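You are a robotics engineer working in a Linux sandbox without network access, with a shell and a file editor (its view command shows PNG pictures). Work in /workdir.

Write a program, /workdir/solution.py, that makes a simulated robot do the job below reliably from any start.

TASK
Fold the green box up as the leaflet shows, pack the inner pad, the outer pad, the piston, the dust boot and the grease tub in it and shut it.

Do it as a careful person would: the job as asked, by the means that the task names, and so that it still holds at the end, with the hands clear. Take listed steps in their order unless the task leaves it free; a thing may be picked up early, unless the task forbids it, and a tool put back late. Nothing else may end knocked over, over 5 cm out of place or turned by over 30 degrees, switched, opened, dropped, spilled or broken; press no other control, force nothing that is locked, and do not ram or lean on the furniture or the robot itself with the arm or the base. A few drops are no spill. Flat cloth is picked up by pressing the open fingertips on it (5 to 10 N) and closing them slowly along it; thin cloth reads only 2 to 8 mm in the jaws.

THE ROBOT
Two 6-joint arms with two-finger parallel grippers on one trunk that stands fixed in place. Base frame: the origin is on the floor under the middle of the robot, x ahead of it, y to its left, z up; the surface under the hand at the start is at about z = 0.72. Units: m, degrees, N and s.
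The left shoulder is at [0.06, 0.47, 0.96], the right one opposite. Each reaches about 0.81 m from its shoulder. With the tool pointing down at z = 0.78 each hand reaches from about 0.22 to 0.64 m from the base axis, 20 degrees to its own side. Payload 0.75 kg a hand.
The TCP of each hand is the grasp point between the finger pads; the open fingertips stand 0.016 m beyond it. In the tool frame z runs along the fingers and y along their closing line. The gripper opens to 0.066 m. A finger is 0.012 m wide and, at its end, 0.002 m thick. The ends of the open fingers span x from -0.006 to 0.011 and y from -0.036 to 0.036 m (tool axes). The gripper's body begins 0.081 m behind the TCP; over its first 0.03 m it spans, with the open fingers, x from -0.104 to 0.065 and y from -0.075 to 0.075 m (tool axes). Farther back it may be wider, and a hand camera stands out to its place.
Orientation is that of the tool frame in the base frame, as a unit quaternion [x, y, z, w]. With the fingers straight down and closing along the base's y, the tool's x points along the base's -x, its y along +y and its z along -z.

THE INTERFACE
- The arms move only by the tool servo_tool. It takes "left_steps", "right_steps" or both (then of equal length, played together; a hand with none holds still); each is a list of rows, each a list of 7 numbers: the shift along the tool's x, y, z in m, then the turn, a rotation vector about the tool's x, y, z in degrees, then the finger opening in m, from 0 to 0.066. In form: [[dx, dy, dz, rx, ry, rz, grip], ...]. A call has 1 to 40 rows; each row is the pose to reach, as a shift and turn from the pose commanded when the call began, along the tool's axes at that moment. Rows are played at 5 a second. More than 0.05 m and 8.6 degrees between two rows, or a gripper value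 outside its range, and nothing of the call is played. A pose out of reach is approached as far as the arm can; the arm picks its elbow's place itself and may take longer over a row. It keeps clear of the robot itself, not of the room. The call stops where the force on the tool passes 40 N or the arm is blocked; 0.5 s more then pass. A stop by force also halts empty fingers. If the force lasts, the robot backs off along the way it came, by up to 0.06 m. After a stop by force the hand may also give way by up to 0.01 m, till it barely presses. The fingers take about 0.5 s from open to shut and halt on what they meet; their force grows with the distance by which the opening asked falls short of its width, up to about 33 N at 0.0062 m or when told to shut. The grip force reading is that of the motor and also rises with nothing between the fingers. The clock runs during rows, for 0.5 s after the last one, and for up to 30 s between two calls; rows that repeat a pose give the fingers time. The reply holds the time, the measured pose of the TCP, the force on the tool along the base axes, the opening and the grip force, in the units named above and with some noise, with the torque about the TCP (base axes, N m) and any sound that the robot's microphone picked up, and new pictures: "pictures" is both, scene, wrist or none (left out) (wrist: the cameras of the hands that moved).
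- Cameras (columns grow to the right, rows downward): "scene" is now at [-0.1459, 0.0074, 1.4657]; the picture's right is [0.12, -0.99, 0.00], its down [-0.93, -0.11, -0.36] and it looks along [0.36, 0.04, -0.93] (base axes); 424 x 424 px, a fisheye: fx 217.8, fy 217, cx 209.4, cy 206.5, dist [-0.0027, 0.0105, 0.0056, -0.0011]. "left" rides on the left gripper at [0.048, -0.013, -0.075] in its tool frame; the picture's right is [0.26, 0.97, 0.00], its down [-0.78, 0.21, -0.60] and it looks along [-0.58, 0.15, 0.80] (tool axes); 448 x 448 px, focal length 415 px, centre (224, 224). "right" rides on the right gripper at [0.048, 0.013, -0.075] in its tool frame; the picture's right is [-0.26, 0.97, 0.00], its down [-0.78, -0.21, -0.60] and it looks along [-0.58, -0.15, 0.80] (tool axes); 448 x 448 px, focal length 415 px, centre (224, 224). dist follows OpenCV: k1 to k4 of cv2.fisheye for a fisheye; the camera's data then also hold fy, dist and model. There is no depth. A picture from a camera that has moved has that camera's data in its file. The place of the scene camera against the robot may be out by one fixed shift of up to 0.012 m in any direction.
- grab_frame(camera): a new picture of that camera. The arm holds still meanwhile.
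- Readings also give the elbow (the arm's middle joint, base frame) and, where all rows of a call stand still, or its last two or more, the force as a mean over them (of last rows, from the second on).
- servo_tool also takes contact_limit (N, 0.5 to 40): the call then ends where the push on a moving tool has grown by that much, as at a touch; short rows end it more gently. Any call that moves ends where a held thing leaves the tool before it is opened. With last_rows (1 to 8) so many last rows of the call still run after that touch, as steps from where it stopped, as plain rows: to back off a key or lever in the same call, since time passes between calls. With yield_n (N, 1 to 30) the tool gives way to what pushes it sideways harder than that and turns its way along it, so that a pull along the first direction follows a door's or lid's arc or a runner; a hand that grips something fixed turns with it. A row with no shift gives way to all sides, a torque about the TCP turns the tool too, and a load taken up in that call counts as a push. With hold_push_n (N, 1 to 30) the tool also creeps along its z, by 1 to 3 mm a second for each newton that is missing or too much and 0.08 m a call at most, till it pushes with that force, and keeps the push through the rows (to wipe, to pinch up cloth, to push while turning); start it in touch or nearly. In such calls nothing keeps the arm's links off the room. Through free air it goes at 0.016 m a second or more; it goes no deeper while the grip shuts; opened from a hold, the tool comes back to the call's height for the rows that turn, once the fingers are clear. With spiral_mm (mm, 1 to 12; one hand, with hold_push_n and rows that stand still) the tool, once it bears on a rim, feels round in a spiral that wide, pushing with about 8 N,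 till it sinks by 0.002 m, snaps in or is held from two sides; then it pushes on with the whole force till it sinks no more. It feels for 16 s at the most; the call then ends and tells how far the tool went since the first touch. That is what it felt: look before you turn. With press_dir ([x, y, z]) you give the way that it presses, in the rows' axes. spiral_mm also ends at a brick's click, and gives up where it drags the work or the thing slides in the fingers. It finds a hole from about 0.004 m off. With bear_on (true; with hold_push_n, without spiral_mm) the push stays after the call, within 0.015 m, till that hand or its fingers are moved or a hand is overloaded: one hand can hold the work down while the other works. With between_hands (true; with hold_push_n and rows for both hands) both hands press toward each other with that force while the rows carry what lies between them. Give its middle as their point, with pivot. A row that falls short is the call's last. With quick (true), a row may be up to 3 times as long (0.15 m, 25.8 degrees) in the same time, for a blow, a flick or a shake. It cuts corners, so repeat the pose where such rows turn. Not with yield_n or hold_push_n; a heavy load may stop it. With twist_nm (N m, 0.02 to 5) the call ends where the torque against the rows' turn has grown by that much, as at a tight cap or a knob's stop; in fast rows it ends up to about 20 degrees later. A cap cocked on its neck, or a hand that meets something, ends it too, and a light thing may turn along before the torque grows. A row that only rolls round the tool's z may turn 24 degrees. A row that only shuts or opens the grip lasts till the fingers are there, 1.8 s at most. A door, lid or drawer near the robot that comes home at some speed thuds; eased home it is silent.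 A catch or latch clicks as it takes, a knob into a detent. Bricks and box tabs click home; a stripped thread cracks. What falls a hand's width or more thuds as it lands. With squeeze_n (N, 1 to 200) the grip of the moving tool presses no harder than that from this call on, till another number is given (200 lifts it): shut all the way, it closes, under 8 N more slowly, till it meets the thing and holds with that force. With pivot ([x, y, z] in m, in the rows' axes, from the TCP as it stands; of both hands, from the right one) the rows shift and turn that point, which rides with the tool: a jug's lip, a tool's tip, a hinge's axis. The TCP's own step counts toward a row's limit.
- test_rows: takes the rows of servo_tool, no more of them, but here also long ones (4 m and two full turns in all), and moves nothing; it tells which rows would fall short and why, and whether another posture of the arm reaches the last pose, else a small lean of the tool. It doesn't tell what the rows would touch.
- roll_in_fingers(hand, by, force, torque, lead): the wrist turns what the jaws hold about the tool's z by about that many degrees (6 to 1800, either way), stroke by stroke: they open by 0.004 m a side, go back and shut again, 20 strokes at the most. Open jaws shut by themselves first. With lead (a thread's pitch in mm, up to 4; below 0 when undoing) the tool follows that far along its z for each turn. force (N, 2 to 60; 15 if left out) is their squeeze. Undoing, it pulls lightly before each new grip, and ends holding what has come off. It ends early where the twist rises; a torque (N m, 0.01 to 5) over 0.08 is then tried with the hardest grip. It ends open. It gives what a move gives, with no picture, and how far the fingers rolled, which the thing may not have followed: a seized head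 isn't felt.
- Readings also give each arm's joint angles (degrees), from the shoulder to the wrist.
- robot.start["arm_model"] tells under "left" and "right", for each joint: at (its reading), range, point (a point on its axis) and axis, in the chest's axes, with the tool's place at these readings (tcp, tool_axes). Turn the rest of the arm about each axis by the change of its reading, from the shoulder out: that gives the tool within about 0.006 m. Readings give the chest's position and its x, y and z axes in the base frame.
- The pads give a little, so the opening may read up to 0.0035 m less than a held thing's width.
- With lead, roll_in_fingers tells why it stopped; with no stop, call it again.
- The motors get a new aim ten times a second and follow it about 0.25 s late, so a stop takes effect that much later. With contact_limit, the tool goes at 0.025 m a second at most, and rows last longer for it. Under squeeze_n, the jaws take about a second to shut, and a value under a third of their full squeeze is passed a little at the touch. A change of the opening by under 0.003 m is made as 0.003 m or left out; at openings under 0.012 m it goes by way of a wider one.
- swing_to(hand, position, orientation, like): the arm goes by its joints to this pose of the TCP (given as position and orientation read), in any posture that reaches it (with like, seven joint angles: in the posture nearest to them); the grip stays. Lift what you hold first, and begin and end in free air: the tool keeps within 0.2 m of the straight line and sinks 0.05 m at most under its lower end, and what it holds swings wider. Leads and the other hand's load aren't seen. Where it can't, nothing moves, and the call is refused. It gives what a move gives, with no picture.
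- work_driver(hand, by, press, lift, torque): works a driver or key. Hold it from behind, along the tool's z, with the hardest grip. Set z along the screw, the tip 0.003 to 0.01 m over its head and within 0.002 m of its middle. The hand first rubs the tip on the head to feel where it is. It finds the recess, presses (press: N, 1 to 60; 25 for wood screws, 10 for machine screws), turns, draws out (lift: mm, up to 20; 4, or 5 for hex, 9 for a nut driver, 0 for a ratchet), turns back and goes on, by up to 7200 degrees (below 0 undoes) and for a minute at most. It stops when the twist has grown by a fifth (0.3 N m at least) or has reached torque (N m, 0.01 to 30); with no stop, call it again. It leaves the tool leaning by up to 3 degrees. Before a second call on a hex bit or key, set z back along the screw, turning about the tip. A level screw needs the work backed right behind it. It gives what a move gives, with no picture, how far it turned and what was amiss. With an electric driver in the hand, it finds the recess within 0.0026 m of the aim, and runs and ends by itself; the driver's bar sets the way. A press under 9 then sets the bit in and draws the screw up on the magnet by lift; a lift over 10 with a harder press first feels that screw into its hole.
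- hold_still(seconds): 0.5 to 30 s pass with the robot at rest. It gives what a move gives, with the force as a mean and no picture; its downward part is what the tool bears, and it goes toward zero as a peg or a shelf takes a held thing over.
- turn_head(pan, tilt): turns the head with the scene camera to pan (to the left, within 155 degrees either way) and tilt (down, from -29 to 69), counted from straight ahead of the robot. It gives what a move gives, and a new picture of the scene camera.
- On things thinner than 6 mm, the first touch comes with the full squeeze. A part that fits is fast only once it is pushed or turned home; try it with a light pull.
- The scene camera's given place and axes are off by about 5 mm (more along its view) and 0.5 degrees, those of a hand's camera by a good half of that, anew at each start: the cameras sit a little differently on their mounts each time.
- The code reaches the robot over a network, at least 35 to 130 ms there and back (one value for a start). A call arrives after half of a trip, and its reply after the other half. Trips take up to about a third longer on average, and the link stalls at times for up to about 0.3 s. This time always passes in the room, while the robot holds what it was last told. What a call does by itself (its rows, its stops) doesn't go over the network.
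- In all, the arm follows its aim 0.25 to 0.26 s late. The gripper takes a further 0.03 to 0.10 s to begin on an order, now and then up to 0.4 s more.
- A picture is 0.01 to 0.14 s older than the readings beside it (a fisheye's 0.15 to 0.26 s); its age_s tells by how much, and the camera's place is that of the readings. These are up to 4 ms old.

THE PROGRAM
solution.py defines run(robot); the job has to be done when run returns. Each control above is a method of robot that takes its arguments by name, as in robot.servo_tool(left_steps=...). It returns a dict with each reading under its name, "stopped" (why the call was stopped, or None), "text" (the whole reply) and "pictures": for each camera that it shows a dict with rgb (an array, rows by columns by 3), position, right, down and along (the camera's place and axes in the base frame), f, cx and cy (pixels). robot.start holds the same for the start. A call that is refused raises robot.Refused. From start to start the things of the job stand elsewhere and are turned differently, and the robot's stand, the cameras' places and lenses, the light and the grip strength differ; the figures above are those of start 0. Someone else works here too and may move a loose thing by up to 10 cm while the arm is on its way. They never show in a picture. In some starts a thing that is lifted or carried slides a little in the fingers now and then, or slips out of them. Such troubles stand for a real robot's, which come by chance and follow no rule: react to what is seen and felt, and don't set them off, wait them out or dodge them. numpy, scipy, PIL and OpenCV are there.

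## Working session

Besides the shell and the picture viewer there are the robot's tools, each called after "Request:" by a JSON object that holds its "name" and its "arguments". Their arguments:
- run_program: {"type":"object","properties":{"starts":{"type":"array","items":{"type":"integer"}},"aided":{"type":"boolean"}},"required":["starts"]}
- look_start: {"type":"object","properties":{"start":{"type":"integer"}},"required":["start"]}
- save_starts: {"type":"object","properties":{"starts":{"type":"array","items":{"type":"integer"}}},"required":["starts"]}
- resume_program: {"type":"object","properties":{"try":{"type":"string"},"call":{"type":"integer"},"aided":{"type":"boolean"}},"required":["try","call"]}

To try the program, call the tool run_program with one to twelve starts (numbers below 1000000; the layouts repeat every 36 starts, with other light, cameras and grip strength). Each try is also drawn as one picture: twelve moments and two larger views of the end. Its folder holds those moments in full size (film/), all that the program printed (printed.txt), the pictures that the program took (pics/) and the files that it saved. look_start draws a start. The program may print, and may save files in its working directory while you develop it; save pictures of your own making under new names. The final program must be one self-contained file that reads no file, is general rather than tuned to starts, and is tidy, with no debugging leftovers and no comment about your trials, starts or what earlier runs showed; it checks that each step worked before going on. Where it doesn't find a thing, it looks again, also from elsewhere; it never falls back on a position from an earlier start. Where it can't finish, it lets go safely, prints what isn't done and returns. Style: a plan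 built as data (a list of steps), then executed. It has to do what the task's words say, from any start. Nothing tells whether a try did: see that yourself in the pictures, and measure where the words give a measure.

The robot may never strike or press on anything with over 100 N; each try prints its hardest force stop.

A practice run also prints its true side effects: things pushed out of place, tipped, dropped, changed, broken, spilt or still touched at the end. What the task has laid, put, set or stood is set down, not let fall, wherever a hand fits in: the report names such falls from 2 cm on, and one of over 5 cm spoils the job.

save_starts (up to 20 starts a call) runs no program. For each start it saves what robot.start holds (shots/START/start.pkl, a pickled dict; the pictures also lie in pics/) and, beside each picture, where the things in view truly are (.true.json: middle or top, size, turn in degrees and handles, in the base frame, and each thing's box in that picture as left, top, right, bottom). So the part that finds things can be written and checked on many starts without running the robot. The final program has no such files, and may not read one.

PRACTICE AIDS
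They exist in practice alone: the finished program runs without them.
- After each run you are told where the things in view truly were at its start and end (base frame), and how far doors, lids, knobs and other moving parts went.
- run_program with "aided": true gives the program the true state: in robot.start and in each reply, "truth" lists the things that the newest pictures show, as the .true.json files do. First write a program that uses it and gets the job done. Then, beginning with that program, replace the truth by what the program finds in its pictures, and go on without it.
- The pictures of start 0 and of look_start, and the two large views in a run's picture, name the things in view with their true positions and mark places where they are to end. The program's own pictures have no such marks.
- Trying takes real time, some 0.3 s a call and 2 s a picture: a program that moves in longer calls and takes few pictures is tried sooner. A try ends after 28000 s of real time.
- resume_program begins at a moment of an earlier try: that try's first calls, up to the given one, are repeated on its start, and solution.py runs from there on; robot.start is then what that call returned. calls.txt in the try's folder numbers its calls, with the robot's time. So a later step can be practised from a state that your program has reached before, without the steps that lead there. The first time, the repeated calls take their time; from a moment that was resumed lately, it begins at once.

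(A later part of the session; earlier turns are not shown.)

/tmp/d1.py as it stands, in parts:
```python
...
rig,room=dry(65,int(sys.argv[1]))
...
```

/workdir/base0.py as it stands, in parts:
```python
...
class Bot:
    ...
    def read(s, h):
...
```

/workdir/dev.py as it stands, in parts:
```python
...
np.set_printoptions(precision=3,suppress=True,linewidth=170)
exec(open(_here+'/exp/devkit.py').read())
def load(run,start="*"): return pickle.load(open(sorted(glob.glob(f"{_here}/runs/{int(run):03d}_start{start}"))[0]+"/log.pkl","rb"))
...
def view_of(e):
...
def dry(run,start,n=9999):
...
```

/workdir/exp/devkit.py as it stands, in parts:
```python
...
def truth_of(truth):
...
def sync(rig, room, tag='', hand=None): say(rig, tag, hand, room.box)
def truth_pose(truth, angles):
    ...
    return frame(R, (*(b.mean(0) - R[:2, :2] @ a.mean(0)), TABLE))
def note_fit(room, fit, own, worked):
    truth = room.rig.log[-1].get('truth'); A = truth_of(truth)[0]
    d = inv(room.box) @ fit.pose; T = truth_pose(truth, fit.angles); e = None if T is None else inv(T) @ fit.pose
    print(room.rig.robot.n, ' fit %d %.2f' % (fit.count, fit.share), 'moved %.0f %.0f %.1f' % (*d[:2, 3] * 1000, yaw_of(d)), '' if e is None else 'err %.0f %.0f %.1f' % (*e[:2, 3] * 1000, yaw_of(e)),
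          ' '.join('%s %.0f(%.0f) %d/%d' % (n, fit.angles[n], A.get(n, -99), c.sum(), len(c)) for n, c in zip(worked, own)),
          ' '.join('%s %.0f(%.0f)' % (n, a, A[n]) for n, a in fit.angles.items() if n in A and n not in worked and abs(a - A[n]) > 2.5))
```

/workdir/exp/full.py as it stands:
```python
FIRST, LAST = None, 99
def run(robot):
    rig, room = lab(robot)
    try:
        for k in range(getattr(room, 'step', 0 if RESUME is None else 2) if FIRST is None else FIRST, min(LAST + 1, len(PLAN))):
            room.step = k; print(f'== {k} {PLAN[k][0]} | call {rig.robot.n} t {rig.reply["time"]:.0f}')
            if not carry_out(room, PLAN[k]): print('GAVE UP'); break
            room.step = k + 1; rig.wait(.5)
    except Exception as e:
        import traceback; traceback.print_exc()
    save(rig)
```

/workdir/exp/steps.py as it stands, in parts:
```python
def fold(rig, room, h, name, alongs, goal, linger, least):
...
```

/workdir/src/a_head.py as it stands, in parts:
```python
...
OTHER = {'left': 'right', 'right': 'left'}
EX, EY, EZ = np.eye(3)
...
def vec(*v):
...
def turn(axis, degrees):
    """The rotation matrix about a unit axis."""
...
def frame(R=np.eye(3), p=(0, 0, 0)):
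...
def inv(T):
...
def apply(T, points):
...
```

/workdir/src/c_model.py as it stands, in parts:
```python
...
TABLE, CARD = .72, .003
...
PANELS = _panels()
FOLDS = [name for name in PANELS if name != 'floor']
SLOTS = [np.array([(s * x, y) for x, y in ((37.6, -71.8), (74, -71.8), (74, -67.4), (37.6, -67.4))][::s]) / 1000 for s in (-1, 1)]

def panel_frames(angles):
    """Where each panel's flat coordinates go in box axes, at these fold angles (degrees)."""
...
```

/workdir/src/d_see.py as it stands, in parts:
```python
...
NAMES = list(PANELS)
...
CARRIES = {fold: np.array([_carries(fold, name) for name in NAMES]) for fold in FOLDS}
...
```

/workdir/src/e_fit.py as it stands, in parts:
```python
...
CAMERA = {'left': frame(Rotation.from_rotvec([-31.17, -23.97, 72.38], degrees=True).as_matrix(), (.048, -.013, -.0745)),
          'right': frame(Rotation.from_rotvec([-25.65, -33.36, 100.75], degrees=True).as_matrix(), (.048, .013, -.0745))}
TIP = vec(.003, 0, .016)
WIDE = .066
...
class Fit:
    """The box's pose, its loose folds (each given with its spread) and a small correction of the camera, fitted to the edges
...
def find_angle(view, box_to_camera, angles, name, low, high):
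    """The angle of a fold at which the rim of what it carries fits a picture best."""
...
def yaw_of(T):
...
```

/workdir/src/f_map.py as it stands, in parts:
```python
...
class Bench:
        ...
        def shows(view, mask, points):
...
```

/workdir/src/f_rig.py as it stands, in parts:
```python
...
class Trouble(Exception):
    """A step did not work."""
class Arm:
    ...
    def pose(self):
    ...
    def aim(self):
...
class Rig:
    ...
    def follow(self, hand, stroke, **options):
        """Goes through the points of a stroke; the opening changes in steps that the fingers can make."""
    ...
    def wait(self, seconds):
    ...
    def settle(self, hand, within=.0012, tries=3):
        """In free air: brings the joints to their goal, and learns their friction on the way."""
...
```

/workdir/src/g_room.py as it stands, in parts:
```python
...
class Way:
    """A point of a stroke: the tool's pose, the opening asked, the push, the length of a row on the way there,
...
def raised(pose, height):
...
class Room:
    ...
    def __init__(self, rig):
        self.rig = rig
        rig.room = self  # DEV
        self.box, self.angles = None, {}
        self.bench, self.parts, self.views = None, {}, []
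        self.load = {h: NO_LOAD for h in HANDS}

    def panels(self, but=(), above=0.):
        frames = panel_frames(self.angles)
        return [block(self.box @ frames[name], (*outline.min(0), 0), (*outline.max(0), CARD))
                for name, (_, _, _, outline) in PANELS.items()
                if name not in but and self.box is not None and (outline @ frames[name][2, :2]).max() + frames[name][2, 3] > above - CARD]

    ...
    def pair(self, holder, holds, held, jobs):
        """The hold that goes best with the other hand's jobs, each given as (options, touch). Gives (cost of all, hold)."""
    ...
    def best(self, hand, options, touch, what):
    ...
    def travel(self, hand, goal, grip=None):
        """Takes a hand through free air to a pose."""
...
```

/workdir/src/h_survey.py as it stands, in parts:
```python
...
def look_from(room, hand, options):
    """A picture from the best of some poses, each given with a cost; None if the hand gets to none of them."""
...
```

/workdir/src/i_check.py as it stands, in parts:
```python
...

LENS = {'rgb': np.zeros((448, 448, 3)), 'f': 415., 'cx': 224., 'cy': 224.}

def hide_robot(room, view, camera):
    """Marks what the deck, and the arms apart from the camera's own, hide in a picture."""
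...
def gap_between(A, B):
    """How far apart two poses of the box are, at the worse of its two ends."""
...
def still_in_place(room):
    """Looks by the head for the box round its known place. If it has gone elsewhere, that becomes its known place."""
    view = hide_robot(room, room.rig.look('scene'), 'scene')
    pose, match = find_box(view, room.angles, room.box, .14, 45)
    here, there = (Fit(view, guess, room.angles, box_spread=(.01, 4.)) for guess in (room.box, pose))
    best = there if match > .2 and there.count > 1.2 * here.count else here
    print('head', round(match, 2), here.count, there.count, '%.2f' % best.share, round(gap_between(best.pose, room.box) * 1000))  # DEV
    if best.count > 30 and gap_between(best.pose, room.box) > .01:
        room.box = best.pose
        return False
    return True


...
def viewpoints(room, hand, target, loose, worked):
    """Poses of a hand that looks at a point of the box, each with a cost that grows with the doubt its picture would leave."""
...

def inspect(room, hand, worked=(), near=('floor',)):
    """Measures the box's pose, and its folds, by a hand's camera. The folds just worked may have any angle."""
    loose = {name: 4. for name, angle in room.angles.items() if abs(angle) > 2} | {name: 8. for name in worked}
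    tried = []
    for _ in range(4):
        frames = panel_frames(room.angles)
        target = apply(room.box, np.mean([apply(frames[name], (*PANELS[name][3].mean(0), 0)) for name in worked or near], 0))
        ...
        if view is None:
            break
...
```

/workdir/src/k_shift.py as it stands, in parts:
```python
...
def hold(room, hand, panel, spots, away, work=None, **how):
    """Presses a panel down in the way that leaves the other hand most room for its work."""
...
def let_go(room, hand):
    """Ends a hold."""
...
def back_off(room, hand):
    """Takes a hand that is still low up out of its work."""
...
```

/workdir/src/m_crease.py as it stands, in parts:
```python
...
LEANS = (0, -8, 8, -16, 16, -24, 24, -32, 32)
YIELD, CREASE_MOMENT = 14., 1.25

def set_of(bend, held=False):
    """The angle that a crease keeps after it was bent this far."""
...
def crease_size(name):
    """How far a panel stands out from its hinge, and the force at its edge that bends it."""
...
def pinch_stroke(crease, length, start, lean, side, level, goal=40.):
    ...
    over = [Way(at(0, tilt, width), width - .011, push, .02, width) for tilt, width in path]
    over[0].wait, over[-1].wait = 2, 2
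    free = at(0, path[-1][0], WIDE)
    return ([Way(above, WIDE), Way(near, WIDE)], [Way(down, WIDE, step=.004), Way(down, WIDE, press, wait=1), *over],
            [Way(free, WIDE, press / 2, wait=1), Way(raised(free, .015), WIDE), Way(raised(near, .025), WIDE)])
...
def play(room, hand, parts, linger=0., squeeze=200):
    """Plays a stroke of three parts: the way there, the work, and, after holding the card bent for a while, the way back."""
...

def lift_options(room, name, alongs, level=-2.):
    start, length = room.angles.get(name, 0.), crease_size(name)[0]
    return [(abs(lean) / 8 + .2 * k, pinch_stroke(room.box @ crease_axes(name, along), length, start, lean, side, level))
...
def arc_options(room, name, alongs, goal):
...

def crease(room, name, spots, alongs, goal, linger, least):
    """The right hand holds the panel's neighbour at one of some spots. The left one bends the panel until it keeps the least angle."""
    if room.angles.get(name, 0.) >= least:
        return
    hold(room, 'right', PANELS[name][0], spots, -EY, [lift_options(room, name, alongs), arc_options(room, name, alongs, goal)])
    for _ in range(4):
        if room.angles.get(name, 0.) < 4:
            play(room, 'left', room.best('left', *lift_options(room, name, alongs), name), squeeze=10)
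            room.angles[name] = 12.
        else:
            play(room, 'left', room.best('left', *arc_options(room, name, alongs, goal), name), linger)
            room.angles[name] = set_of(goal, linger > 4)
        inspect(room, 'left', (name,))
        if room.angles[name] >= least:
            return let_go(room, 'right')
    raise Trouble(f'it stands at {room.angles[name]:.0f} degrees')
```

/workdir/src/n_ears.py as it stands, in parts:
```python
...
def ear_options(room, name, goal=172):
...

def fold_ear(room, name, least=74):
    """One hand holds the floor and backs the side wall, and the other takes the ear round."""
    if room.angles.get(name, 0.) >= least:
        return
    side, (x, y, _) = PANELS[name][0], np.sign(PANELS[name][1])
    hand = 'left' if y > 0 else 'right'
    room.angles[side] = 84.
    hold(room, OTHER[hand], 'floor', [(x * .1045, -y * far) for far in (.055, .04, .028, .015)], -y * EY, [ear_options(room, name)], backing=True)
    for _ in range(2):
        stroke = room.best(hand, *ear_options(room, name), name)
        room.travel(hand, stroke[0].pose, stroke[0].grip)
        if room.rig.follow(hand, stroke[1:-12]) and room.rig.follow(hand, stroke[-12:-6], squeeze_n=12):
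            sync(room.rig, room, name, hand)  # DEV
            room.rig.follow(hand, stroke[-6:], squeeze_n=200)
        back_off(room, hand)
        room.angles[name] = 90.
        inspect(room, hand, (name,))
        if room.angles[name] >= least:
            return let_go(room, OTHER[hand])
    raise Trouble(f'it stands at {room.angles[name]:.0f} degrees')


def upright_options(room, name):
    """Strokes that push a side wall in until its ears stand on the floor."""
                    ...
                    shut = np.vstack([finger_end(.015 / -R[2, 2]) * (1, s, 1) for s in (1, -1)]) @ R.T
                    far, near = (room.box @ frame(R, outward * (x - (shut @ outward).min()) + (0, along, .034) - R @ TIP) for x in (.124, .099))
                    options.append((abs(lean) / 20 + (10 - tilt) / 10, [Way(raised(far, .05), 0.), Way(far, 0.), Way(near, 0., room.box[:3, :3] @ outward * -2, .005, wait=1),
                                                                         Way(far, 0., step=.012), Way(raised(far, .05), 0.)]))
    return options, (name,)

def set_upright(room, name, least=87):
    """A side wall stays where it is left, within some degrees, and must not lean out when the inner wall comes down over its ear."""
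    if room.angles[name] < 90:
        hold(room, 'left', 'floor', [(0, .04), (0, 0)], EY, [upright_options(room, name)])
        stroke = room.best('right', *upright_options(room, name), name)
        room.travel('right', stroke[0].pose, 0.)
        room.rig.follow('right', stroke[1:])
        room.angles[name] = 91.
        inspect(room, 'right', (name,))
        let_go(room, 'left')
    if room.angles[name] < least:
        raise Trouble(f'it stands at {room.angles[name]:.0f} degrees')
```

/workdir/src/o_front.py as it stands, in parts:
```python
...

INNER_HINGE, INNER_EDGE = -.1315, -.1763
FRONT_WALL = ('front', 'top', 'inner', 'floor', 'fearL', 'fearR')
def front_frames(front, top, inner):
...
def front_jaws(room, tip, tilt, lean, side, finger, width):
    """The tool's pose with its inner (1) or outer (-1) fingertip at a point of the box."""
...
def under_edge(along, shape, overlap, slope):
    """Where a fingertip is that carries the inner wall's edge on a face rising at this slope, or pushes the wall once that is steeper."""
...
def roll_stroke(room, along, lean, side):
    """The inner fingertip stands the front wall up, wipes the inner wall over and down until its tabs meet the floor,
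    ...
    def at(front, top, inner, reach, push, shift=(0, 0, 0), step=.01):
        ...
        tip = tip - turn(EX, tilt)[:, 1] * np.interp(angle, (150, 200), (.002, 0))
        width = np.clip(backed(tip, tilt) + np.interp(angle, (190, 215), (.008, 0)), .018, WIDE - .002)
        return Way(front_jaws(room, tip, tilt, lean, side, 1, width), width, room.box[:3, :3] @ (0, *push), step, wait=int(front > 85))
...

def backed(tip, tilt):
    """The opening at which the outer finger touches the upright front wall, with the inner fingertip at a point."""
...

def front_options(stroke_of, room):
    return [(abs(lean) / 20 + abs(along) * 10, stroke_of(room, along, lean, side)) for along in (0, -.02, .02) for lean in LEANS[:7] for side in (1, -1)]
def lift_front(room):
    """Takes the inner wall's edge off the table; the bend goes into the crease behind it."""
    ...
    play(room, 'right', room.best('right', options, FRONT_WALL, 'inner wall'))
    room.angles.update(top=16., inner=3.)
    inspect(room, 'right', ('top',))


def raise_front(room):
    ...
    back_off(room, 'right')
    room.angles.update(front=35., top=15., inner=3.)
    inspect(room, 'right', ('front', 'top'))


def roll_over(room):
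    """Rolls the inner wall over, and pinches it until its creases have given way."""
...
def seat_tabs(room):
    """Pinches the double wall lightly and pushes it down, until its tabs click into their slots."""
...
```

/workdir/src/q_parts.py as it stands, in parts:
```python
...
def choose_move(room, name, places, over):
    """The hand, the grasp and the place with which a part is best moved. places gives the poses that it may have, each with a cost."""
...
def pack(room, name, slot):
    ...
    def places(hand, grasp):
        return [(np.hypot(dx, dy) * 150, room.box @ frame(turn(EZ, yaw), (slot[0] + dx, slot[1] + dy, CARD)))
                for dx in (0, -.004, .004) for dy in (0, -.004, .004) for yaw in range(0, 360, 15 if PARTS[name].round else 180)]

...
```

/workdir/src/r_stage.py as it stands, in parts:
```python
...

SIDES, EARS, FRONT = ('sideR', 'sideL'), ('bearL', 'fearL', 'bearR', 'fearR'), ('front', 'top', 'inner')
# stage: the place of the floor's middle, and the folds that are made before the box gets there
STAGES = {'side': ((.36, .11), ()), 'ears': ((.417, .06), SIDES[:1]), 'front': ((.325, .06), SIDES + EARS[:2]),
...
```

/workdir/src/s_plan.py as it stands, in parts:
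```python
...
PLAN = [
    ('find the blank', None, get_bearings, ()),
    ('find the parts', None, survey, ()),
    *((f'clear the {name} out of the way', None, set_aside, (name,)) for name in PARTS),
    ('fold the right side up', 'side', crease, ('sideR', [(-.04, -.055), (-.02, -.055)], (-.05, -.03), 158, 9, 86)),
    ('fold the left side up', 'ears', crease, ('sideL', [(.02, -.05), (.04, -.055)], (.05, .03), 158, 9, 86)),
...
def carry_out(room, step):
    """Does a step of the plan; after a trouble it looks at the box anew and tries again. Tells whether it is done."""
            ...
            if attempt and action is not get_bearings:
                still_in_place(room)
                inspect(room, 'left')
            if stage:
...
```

```bash
cd /workdir && python3 - <<'E'
def sub(p, *pairs):
    s=open(p).read()
    for a,b in pairs:
        assert s.count(a)==1,(p,a,s.count(a))
        s=s.replace(a,b)
    open(p,'w').write(s)
def between(p,a,b,new):
    s=open(p).read(); i=s.index(a); j=s.index(b,i) if b else len(s); open(p,'w').write(s[:i]+new+s[j:])

sub('src/g_room.py',("self.box, self.angles = None, {}\n","self.box, self.angles, self.unsure = None, {}, set()\n"),
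 ("    def panels(self, but=(), above=0.):","""    def expect(self, **angles):
        \"\"\"Notes where folds should be after some work; they are unsure until a picture has shown them.\"\"\"
        self.angles.update(angles)
        self.unsure |= set(angles) - {'top', 'inner'}

    def panels(self, but=(), above=0.):"""))

sub('src/i_check.py',("Fit(view, guess, room.angles, box_spread=(.01, 4.))","Fit(view, guess, room.angles, but=room.unsure, box_spread=(.01, 4.))"),
 ("gap_between(best.pose, room.box) > .01:","gap_between(best.pose, room.box) > .018:"))
between('src/i_check.py','def inspect(',None,'''def fit_box(room, view, pose, loose):
    """The box in a picture, from about a pose, with a search for each unsure fold. Gives the fit and the unsure folds that it shows."""
    fit = Fit(view, pose, room.angles, loose, room.unsure, (24, 16, 10, 6, 3))
    angles, sought = fit.angles, [name for name in FOLDS if name in room.unsure]
    for name in sought:
        if name == 'front':
            fits = [Fit(view, fit.pose, angles | dict(zip(FRONT, shape)), loose, reaches=(16, 10, 6, 3), box_spread=(.001, .5)) for shape in FRONT_SHAPES]
            angles = max(fits, key=lambda fit: (fit.close - .4).sum()).angles
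        else:
            angles[name] = find_angle(view, inv(fit.camera) @ fit.pose, angles, name, -60 if 'ear' in name else 0, 115)
    fit, shown = Fit(view, fit.pose, angles, loose, reaches=(8, 5, 3, 3)), set()
    counted = np.ones(len(fit.close), bool)
    for name in sought[::-1]:
        own = CARRIES[name][fit.panel] & counted
        if fit.close[own].sum() >= max(8, .5 * own.sum()):
            shown.add(name)
        else:
            counted &= ~own
    fit.count, fit.share = fit.close[counted].sum(), fit.close[counted].sum() / max(counted.sum(), 1)
    return fit, shown


def inspect(room, hand, worked=(), near=('floor',)):
    """Measures the box's pose, and its folds, by a hand's camera. The folds in worked have to show in the picture."""
    room.unsure |= set(worked)
    loose = {name: 4. for name, angle in room.angles.items() if abs(angle) > 2} | dict.fromkeys(room.unsure, 8.)
    loose |= dict.fromkeys(FRONT, 10.) if 'front' in room.unsure else {}
    tried, first = [], room.box
    for _ in range(4):
        frames = panel_frames(room.angles)
        target = apply(room.box, np.mean([apply(frames[name], (*PANELS[name][3].mean(0), 0)) for name in worked or near], 0))
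        options = [(cost, pose) for cost, pose in viewpoints(room, hand, target, loose, worked)
                   if all(np.linalg.norm((pose @ CAMERA[hand])[:3, 3] - eye) > .08 for eye in tried)]
        view = look_from(room, hand, options)
        if view is None:
            break
        tried.append(hide_robot(room, view, hand).pose[:3, 3])
        fit, shown = max((fit_box(room, view, pose, loose) for pose in ([first] if room.box is first else [first, room.box])), key=lambda pair: pair[0].count)
        note_fit(room, fit, shown)  # DEV
        if fit.count > 50 and fit.share > .6 and shown >= set(worked):
            room.unsure -= shown
            room.box = frame(turn(EZ, yaw_of(fit.pose)), (*fit.pose[:2, 3], TABLE))
            room.angles |= {name: angle for name, angle in fit.angles.items() if not any(CARRIES[other][NAMES.index(name)] for other in room.unsure)}
            return
        still_in_place(room)
    raise Trouble('the box does not look as it should')


''')
sub('src/i_check.py',("LENS = {","FRONT_SHAPES = [(front, *rest) for front in (0, 16, 33, 51, 70, 89) for rest in ((0, 0), (12, 10), (28, 20), (45, 35), (53, 66), (76, 104))]\nLENS = {"))
sub('src/r_stage.py',("SIDES, EARS, FRONT = ('sideR', 'sideL'), ('bearL', 'fearL', 'bearR', 'fearR'), ('front', 'top', 'inner')\n",""))
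sub('src/c_model.py',("SLOTS = [","SIDES, EARS, FRONT = ('sideR', 'sideL'), ('bearL', 'fearL', 'bearR', 'fearR'), ('front', 'top', 'inner')\nSLOTS = ["))
between('exp/devkit.py','def note_fit',None,'''def note_fit(room, fit, shown):
    truth = room.rig.log[-1].get('truth'); A = truth_of(truth)[0]
    d = inv(room.box) @ fit.pose; T = truth_pose(truth, fit.angles); e = None if T is None else inv(T) @ fit.pose
    print(room.rig.robot.n, ' fit %d %.2f' % (fit.count, fit.share), 'moved %.0f %.0f %.1f' % (*d[:2, 3] * 1000, yaw_of(d)), '' if e is None else 'err %.0f %.0f %.1f' % (*e[:2, 3] * 1000, yaw_of(e)),
          ' '.join('%s %.0f(%.0f)%s' % (n, fit.angles[n], A.get(n, -99), '' if n in shown else '?') for n in FOLDS if n in room.unsure), '|',
          ' '.join('%s %.0f(%.0f)' % (n, a, A[n]) for n, a in fit.angles.items() if n in A and n not in room.unsure and abs(a - A[n]) > 3.5))
''')

sub('src/m_crease.py',("def lift_options(room, name, alongs, level=-2.):\n    start, length = room.angles.get(name, 0.), crease_size(name)[0]","def lift_options(room, name, alongs, level):\n    start, length = np.clip(room.angles.get(name, 0.), 0, 4), crease_size(name)[0]"),
 ("over[0].wait, over[-1].wait = 2, 2","over[0].wait, over[-1].wait = 4, 2"),
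 ("Way(down, WIDE, press, wait=1), *over]","Way(down, WIDE, press, wait=2), *over]"))
between('src/m_crease.py','def crease(room',None,'''def crease(room, name, spots, alongs, goal, linger, least):
    """The right hand holds the panel's neighbour at one of some spots. The left one bends the panel until it keeps the least angle."""
    hold(room, 'right', PANELS[name][0], spots, -EY, [lift_options(room, name, alongs, LEVELS[0]), arc_options(room, name, alongs, goal)])
    for level in LEVELS:
        inspect(room, 'left', (name,))
        if room.angles[name] >= least:
            return let_go(room, 'right')
        if room.angles[name] < 4:
            play(room, 'left', room.best('left', *lift_options(room, name, alongs, level), name), squeeze=10)
            room.expect(**{name: 12.})
        else:
            play(room, 'left', room.best('left', *arc_options(room, name, alongs, goal), name), linger)
            room.expect(**{name: set_of(goal, linger > 4)}, **{ear: -25. for ear in EARS if PANELS[ear][0] == name})
    raise Trouble('it does not stay up')


''')
sub('src/m_crease.py',("YIELD, CREASE_MOMENT","LEVELS = (-1.2, 0., -2.5, -1.2, .8, -2.)\nYIELD, CREASE_MOMENT"))

between('src/n_ears.py','def fold_ear','def upright_options','''def fold_ear(room, name, least=74):
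    """One hand holds the floor and backs the side wall, and the other takes the ear round."""
    side, (x, y, _) = PANELS[name][0], np.sign(PANELS[name][1])
    hand = 'left' if y > 0 else 'right'
    room.angles[side] = 84.
    hold(room, OTHER[hand], 'floor', [(x * .1045, -y * far) for far in (.055, .04, .028, .015)], -y * EY, [ear_options(room, name)], backing=True)
    for _ in range(4):
        inspect(room, hand, (name,))
        if room.angles[name] >= least:
            return let_go(room, OTHER[hand])
        stroke = room.best(hand, *ear_options(room, name), name)
        room.travel(hand, stroke[0].pose, stroke[0].grip)
        if room.rig.follow(hand, stroke[1:-12]) and room.rig.follow(hand, stroke[-12:-6], squeeze_n=12):
            sync(room.rig, room, name, hand)  # DEV
            room.rig.follow(hand, stroke[-6:], squeeze_n=200)
        back_off(room, hand)
        room.expect(**{name: 90.})
    raise Trouble('it does not stay in')


''')
sub('src/n_ears.py',("(0, along, .034) - R @ TIP) for x in (.124, .099))","(0, along, .032) - R @ TIP) for x in (.124, .099))"),
 ("[Way(raised(far, .05), 0.), Way(far, 0.), Way(near, 0., room.box[:3, :3] @ outward * -2, .005, wait=1),","[Way(raised(far, .05), 0.), Way(far, 0.), Way(near, 0., room.box[:3, :3] @ outward * -2, .004, wait=4),"),
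 ("Way(far, 0., step=.012)","Way(far, 0., step=.005)"))
between('src/n_ears.py','def set_upright',None,'''def set_upright(room, name, least=87):
    """A side wall stays where it is left, within some degrees, and must not lean out when the inner wall comes down over its ear."""
    if name not in room.unsure and room.angles[name] >= 90:
        return
    hold(room, 'left', 'floor', [(0, .04), (0, 0)], EY, [upright_options(room, name)])
    inspect(room, 'right', (name,))
    for _ in range(3):
        stroke = room.best('right', *upright_options(room, name), name)
        room.travel('right', stroke[0].pose, 0.)
        room.rig.follow('right', stroke[1:2])
        room.rig.settle('right')
        sync(room.rig, room, 'far', 'right')  # DEV
        room.rig.follow('right', stroke[2:3])
        sync(room.rig, room, 'near', 'right')  # DEV
        room.rig.follow('right', stroke[3:])
        room.expect(**{name: 91.})
        inspect(room, 'right', (name,))
        if room.angles[name] >= least:
            return let_go(room, 'left')
    raise Trouble('it leans out')


''')

sub('src/o_front.py',("width = np.clip(backed(tip, tilt) +","width = np.clip(backed(tip, tilt, front) +"),
 ("    room.angles.update(top=16., inner=3.)\n    inspect(room, 'right', ('top',))\n","    room.expect(front=0., top=12., inner=10.)\n"),
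 ("    room.angles.update(front=35., top=15., inner=3.)\n    inspect(room, 'right', ('front', 'top'))\n","    room.expect(front=33., top=12., inner=10.)\n"))
between('src/o_front.py','def backed','def front_options','''def backed(tip, tilt, front):
    """The opening at which the outer finger touches the front wall, with the inner fingertip at a point."""
    _, closing, up = turn(EX, tilt).T
    wall = front_frames(front, 0, 0)['front']
    corner = apply(wall, (tip[0], RIDGE, 0)) - tip
    by_tip = -np.dot(corner, wall[:3, 2]) / np.dot(closing, wall[:3, 2])
    return max(by_tip, -np.dot(corner, closing) - .1 * np.dot(corner, up)) if np.dot(corner, up) > 0 else by_tip


def pinch_way(room, along, lean, side):
    """The fingers squeeze the inner wall to the front wall; the inner one is a ramp that helps the tabs over the floor."""
    tip = vec(along, -.066, .004)
    width = backed(tip, -12, 90)
    return Way(front_jaws(room, tip, -12, lean, side, 1, width), 0., room.box[:3, :3] @ (0, 2, -3), .005, width, 5)


def seat_ways(room, along, lean, side):
    """The fingers rub the pinched double wall down: first from where they pinched it, then from higher up."""
    def at(tilt, height, push):
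        return Way(front_jaws(room, vec(along, -.0733, height), tilt, lean, side, 0, 0), 0., -EZ * push, .005, .009, 4)

    return [at(-8, .008, 8), at(-4, .008, 16), at(-5, .008, 24), at(-3, .01, 0), at(4, .026, 0), at(4, .024, 12), at(-5, .02, 24)]


''')
sub('src/o_front.py',("INNER_HINGE, INNER_EDGE = -.1315, -.1763","RIDGE, INNER_HINGE, INNER_EDGE = -.1247, -.1315, -.1763"))
between('src/o_front.py','def roll_over',None,'''def seat_tabs(room, ways):
    """Rubs the double wall down until its tabs click into their slots, and lets go of it."""
    rig, arm = room.rig, room.rig.arm['right']
    for squeeze in (14, 20, 9):
        if rig.clicks < 2:
            rig.follow('right', ways[:2], squeeze_n=7)
            rig.follow('right', ways[1:], squeeze_n=squeeze)
            sync(rig, room, 'seat', 'right')  # DEV
    free = raised(arm.aim, max(0, apply(arm.pose, TIP)[2] - apply(arm.aim, TIP)[2]))
    rig.follow('right', [Way(free, 0., wait=1), Way(free, .015, wait=3), Way(raised(free, .015), .02, step=.006)])
    rig.follow('right', [Way(raised(free, .03), .03), Way(raised(free, .08), .03)], squeeze_n=200)
    room.expect(front=89., top=80., inner=100.)


def roll_over(room):
    """Rolls the inner wall over, pinches it until its creases have given way, and seats it in the same grip."""
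    rig = room.rig
    stroke = room.best('right', front_options(lambda *how: (roll_stroke(*how), [pinch_way(*how)], seat_ways(*how)), room), FRONT_WALL, 'inner wall')
    (above, *roll), pinch, seat = stroke
    room.travel('right', above.pose, above.grip)
    rolled = rig.follow('right', roll, squeeze_n=200)
    sync(rig, room, 'roll', 'right')  # DEV
    if rolled and rig.follow('right', pinch):
        rig.wait(9)
        sync(rig, room, 'pinch', 'right')  # DEV
        rig.follow('right', seat[:3], squeeze_n=14)
        sync(rig, room, 'rub', 'right')  # DEV
        seat_tabs(room, seat[3:])
    back_off(room, 'right')
    room.expect(front=89., top=80., inner=100.)


def seat_again(room):
    ways = room.best('right', front_options(seat_ways, room), FRONT_WALL, 'inner wall')[4:]
    room.travel('right', raised(ways[0].pose, .06), .03)
    room.rig.follow('right', [Way(ways[0].pose, .03)])
    room.rig.settle('right')
    seat_tabs(room, ways[:1] + ways)


def fold_front(room):
    """The left hand holds the floor, and the right one takes the front wall on from where it stands."""
    hold(room, 'left', 'floor', [(0, .055), (0, .04)], EY, lean=34)
    for _ in range(8):
        inspect(room, 'right', ('front',))
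        front, top, inner = (room.angles[name] for name in FRONT)
        if front + top + inner > 250 and room.rig.clicks >= 2:
            return let_go(room, 'left')
        if front + top + inner > 250:
            seat_again(room)
        elif front > 22:
            roll_over(room)
        elif under_edge(0, (front, top, inner), 0, 0)[2] > .005:
            raise_front(room)
        else:
            lift_front(room)
    raise Trouble('the tabs have not clicked')


''')
sub('src/q_parts.py',("for dx in (0, -.004, .004) for dy in (0, -.004, .004)","for dx in (0, -.004, .004, -.008, .008) for dy in (0, -.004, .004, -.008, .008)"))
sub('src/s_plan.py',("                still_in_place(room)\n                inspect(room, 'left')","                still_in_place(room)\n                inspect(room, 'left')"))
E
grep -n 'NAMES\|CARRIES' src/d_see.py | head -4; cat /tmp/d1.py
```

```text
80:NAMES = list(PANELS)
81:STENCILS = [_stencil(name) for name in NAMES]
82:_rims = [(k, *_rim(PANELS[name][3])) for k, name in enumerate(NAMES)] + [(0, *_rim(slot, True)) for slot in SLOTS]
92:CARRIES = {fold: np.array([_carries(fold, name) for name in NAMES]) for fold in FOLDS}
import sys; sys.path.insert(0,'/workdir')
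import dev; from dev import *
import time
def fake(room,name,places,over):
    h,g,p=choose_move(room,name,places,over); room.parts[name]=p
def insp(room,hand,worked=(),near=('floor',)):
    loose = {name: 4. for name, angle in room.angles.items() if abs(angle) > 2} | {name: 8. for name in worked}
    frames = panel_frames(room.angles); t=time.time()
    target = apply(room.box, np.mean([apply(frames[name], (*PANELS[name][3].mean(0), 0)) for name in worked or near], 0))
    o=viewpoints(room,hand,target,loose,worked); room.rig.look=lambda c:1; ok=look_from(room,hand,o); print('   inspect',worked,len(o),ok,room.note,(room.rig.arm[hand].aim@CAMERA[hand])[:3,2].round(2),'%.1fs'%(time.time()-t))
    if room.angles.get('top')==80: room.rig.clicks=2
dev.move_part=fake; dev.confirm=lambda r:None; dev.inspect=insp; dev.still_in_place=lambda r:True
rig,room=dry(65,int(sys.argv[1]))
class R: Refused=KeyboardInterrupt
rig.robot=R
for st in PLAN[2:]:
    print('==',st[0],rig.rows//5)
    if not carry_out(room,st): break
```

```bash
cd /workdir && cat > /tmp/i1.py <<'E'
import sys; sys.path.insert(0,'/workdir')
from dev import *
import time
def go(run,s,lo,hi,unsure):
    L=load(run,s); n=0
    for e in L:
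        if 'reply' in e: n=e['n']
        elif 'snap' in e and e['snap']!='scene' and lo<=n<=hi:
            rig,room=dry(run,s,n); room.unsure=set(unsure); v=hide_robot(room,view_of(e),e['snap'])
            loose = {name: 4. for name, angle in room.angles.items() if abs(angle) > 2} | dict.fromkeys(room.unsure, 8.) | (dict.fromkeys(FRONT, 10.) if 'front' in unsure else {})
            t=time.time(); fit,shown=fit_box(room,v,room.box,loose); A=truth_of(e['truth'])[0]
            print(s,n,fit.count,'%.2f'%fit.share,shown,' '.join('%s %.0f(%.0f)'%(k,fit.angles[k],A.get(k,-99)) for k in (FRONT if 'front' in unsure else unsure)),'%.1fs'%(time.time()-t))
go(66,0,526,548,['front']); go(66,7,505,530,['front']); go(66,17,466,512,['front'])
go(66,0,163,165,['sideR','fearR','bearR']); go(66,0,279,304,['sideL','fearL','bearL'])
E
python3 /tmp/i1.py; cat > /tmp/d1.py <<'E'
import sys; sys.path.insert(0,'/workdir')
import dev; from dev import *
import time
def fake(room,name,places,over):
    h,g,p=choose_move(room,name,places,over); room.parts[name]=p
def insp(room,hand,worked=(),near=('floor',)):
    room.unsure|=set(worked)
    for n in room.unsure: room.angles.setdefault(n,0.)
    if 'front' in worked: [room.angles.setdefault(n,0.) for n in FRONT]
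    loose = {name: 4. for name, angle in room.angles.items() if abs(angle) > 2} | {name: 8. for name in worked}
    frames = panel_frames(room.angles); t=time.time()
    target = apply(room.box, np.mean([apply(frames[name], (*PANELS[name][3].mean(0), 0)) for name in worked or near], 0))
    o=viewpoints(room,hand,target,loose,worked); room.rig.look=lambda c:1; ok=look_from(room,hand,o); print('   inspect',worked,len(o),ok,room.note[:28],(room.rig.arm[hand].aim@CAMERA[hand])[:3,2].round(2),'%.1fs'%(time.time()-t))
    room.unsure=set()
    if room.angles.get('top')==80: room.rig.clicks=2
dev.move_part=fake; dev.confirm=lambda r:None; dev.inspect=insp; dev.still_in_place=lambda r:True
rig,room=dry(65,int(sys.argv[1])); room.unsure=set()
class R: Refused=KeyboardInterrupt
rig.robot=R
for st in PLAN[2:]:
    print('==',st[0],rig.rows//5)
    if not carry_out(room,st): break
E
python3 /tmp/d1.py 0 2>&1 | grep -v '^box\|^slide\|^floor\|^lid r' | cut -c1-110 | sed -n '9,200p' | grep -v 'inspect.* 1 cost'
```

```text
0 527 139 0.86 {'front'} front 0(-0) top 6(9) inner 17(14) 0.9s
0 533 123 0.78 {'front'} front 33(32) top -2(11) inner 28(16) 1.0s
0 544 40 0.95 {'front'} front 50(-99) top 53(53) inner 67(66) 1.1s
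0 547 113 0.89 {'front'} front 53(52) top 64(-99) inner 50(66) 1.3s
7 507 127 0.83 {'front'} front 1(-0) top 4(8) inner 17(13) 0.9s
7 514 121 0.76 {'front'} front 33(33) top 4(10) inner 21(15) 0.9s
7 524 64 0.86 {'front'} front 52(52) top 52(54) inner 66(65) 1.3s
7 527 38 0.59 {'front'} front 99(52) top 80(54) inner 108(65) 1.0s
7 530 112 0.77 {'front'} front 54(52) top 66(54) inner 55(65) 1.3s
17 470 136 0.88 {'front'} front 1(0) top 8(16) inner 13(5) 0.9s
17 478 115 0.77 {'front'} front 34(33) top 6(18) inner 16(6) 1.0s
17 489 95 0.80 {'front'} front 97(90) top 60(70) inner 69(108) 1.2s
17 492 131 0.94 {'front'} front 89(90) top 58(70) inner 67(108) 1.3s
17 507 69 0.96 {'front'} front 89(90) top 59(79) inner 69(100) 1.0s
0 164 221 0.92 {'fearR', 'sideR', 'bearR'} sideR 91(91) fearR -34(-34) bearR -36(-34) 1.1s
0 280 200 0.91 {'bearL', 'sideL', 'fearL'} sideL 88(88) fearL -18(-18) bearL -19(-18) 1.0s
0 293 206 0.85 {'bearL', 'sideL'} sideL 88(88) fearL -18(-18) bearL -18(-18) 1.2s
0 302 197 0.85 {'bearL', 'sideL'} sideL 88(88) fearL -19(-18) bearL -18(-18) 1.2s
grease tub right cost 0.86 z [ 0.  0. -1.] [ 0.384 -0.051] -> [ 0.436 -0.464] -30
== fold the right side up 0
pair cost 0.11
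sideR left [-0.02  0.   -1.  ] cost 0.03 slack 17 gap 17 q [ 37.  46.  69.  -2.  65. -53.]
sideR left [-0.09  0.   -1.  ] cost 0.01 slack 15 gap 15 q [ 36.  50.  64.   0.  69. -55.]
== fold the left side up 69
pair cost 0.31
sideL left [ 0.02  0.   -1.  ] cost 0.02 slack 20 gap 17 q [ 59.  30.  99.  -4.  49. -31.]
sideL left [ 0.09  0.   -1.  ] cost 0.00 slack 28 gap 15 q [ 60.  30. 102.  -9.  44. -26.]
== fold the left back ear in 138
pair cost 3.71
bearL left [-0.   -0.63 -0.78] cost 2.51 slack 16 gap 16 q [  42.   17.  134.   87.   27. -130.]
== fold the left front ear in 175
pair cost 3.97
fearL right [-0.12  0.53 -0.84] cost 2.62 slack 17 gap 17 q [ 55.  29. 106.  47.  30. -76.]
== stand the left side upright 208
pair cost 0.06
sideL right [ 0.17  0.   -0.98] cost 0.05 slack 19 gap 21 q [ 70.  44.  69. -14.  62.  75.]
== fold the right back ear in 237
pair cost 3.66
bearR left [-0.13 -0.27 -0.95] cost 0.82 slack 23 gap 15 q [ 32.  42.  77.  17.  60. -68.]
== fold the right front ear in 292
pair cost 3.14
fearR right [-0.12  0.53 -0.84] cost 1.76 slack 13 gap 17 q [ 38.  51.  64.  33.  55. -70.]
== stand the right side upright 323
pair cost 3.95
sideR right [ 0.    0.53 -0.85] cost 3.65 slack 9 gap 16 q [  46.   56.   53.   25.   50. -147.]
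== fold the front wall up and roll the inner wall over 354
inner wall right [ 0.    0.07 -1.  ] cost 0.05 slack 22 gap 54 q [55. 32. 94. -1. 50. 54.]
front wall right [-0.14  0.58 -0.8 ] cost 1.17 slack 22 gap 11 q [ 40.  23. 119.  57.  36. -10.]
inner wall right [ 0.    0.57 -0.82] cost 1.55 slack 9 gap 11 q [ 41.  18. 127.  66.  26. -20.]
== fold the left lid wing up 449
pair cost 3.75
wingL left [ 0.02 -0.14 -0.99] cost 1.58 slack 18 gap 11 q [ 55.  23. 112.   4.  36. 140.]
wingL left [ 0.09 -0.14 -0.99] cost 0.51 slack 14 gap 14 q [ 57.  24. 114.  -2.  31. -33.]
== fold the right lid wing up 530
pair cost 3.71
wingR left [-0.02 -0.14 -0.99] cost 1.18 slack 14 gap 13 q [ 35.  50.  61.   5.  64. 122.]
wingR left [-0.08 -0.28 -0.96] cost 0.89 slack 14 gap 14 q [ 32.  51.  63.  16.  62. 114.]
== fold the lid flap up 595
pair cost 2.55
flap left [ 0.14 -0.02 -0.99] cost 1.03 slack 15 gap 17 q [38. 35. 89. -8. 47. 42.]
flap left [ 0.   -0.09 -1.  ] cost 0.02 slack 22 gap 16 q [35. 39. 85.  2. 52. 32.]
== pack the inner pad 639
inner pad right cost 1.45 z [-0.  0. -1.] [ 0.532 -0.248] -> [ 0.3   -0.027] 0
== pack the outer pad 661
outer pad right cost 7.21 z [ 0.14  0.14 -0.98] [ 0.578 -0.128] -> [0.31  0.033] 180
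== pack the piston 661
piston right cost 0.70 z [ 0.15  0.09 -0.98] [ 0.52  -0.392] -> [ 0.406 -0.006] 0
== pack the dust boot 661
dust boot right cost 2.95 z [ 0.  0. -1.] [ 0.388 -0.392] -> [ 0.37 -0.03] -45
== pack the grease tub 661
grease tub right cost 3.17 z [-0.33 -0.09 -0.94] [ 0.436 -0.464] -> [0.376 0.026] 135
== shut the lid 661
front wall right [ 0.    0.71 -0.71] cost 0.04 slack 22 gap 13 q [ 37.  20. 121.  75.  34.  63.]
lid left [ 0.   -0.47 -0.88] cost 0.04 slack 17 gap 44 q [ 15.  17. 134.  51.  33.  58.]
lid left [ 0.   -0.77 -0.64] cost 0.02 slack 22 gap 16 q [  1.  28. 134.  73.  51.  22.]
flap right [ 0.    0.36 -0.93] cost 0.04 slack 21 gap 36 q [ 45.  25. 111.  25.  31. 113.]
```

```bash
cd /workdir && python3 - <<'E'
p='src/i_check.py'; s=open(p).read()
a=s.index('FRONT_SHAPES'); b=s.index('LENS = ')
s=s[:a]+"FRONT_SHAPES = [(89, 79, 101)] + [(front, *rest) for front in (0, 16, 33, 51) for rest in ((0, 0), (12, 10), (28, 20), (45, 35), (53, 66))]\n"+s[b:]
s=s.replace("    loose |= dict.fromkeys(FRONT, 10.) if 'front' in room.unsure else {}\n","    loose |= {'top': 4., 'inner': 6.} if 'front' in room.unsure else {}\n")
open(p,'w').write(s)
p='src/o_front.py'; s=open(p).read()
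s=s.replace("if front + top + inner > 250 and room.rig.clicks >= 2:","if front > 78 and room.rig.clicks >= 2:").replace("if front + top + inner > 250:","if front > 78:")
s=s.replace("            return let_go(room, 'left')\n        if front > 78:","            room.angles.update(front=89.5, top=80., inner=100.)\n            return let_go(room, 'left')\n        if front > 78:")
open(p,'w').write(s)
p='/tmp/i1.py'; s=open(p).read().replace("dict.fromkeys(FRONT, 10.)","{'top': 4., 'inner': 6.}"); s=s[:s.index("go(66,0,163")]; open(p,'w').write(s)
E
python3 /tmp/i1.py; ./build.sh exp/full.py
```

```text
0 527 137 0.85 {'front'} front 0(-0) top 10(9) inner 13(14) 0.6s
0 533 117 0.75 {'front'} front 33(32) top 6(11) inner 20(16) 0.6s
0 544 40 0.93 {'front'} front 50(-99) top 53(53) inner 66(66) 0.7s
0 547 70 0.81 {'front'} front 48(52) top 56(-99) inner 70(66) 0.9s
7 507 129 0.84 {'front'} front -0(-0) top 9(8) inner 13(13) 0.6s
7 514 118 0.74 {'front'} front 33(33) top 5(10) inner 20(15) 0.6s
7 524 63 0.94 {'front'} front 51(52) top 53(54) inner 66(65) 0.8s
7 527 37 0.59 {'front'} front 98(52) top 79(54) inner 101(65) 0.6s
7 530 86 0.88 {'front'} front 48(52) top 56(54) inner 70(65) 0.8s
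17 470 133 0.86 {'front'} front 0(0) top 10(16) inner 11(5) 0.6s
17 478 114 0.77 {'front'} front 34(33) top 9(18) inner 13(6) 0.6s
17 489 96 0.55 {'front'} front 97(90) top 82(70) inner 105(108) 0.7s
17 492 135 0.96 {'front'} front 89(90) top 76(70) inner 93(108) 0.8s
17 507 70 0.81 {'front'} front 88(90) top 79(79) inner 101(100) 0.6s
```

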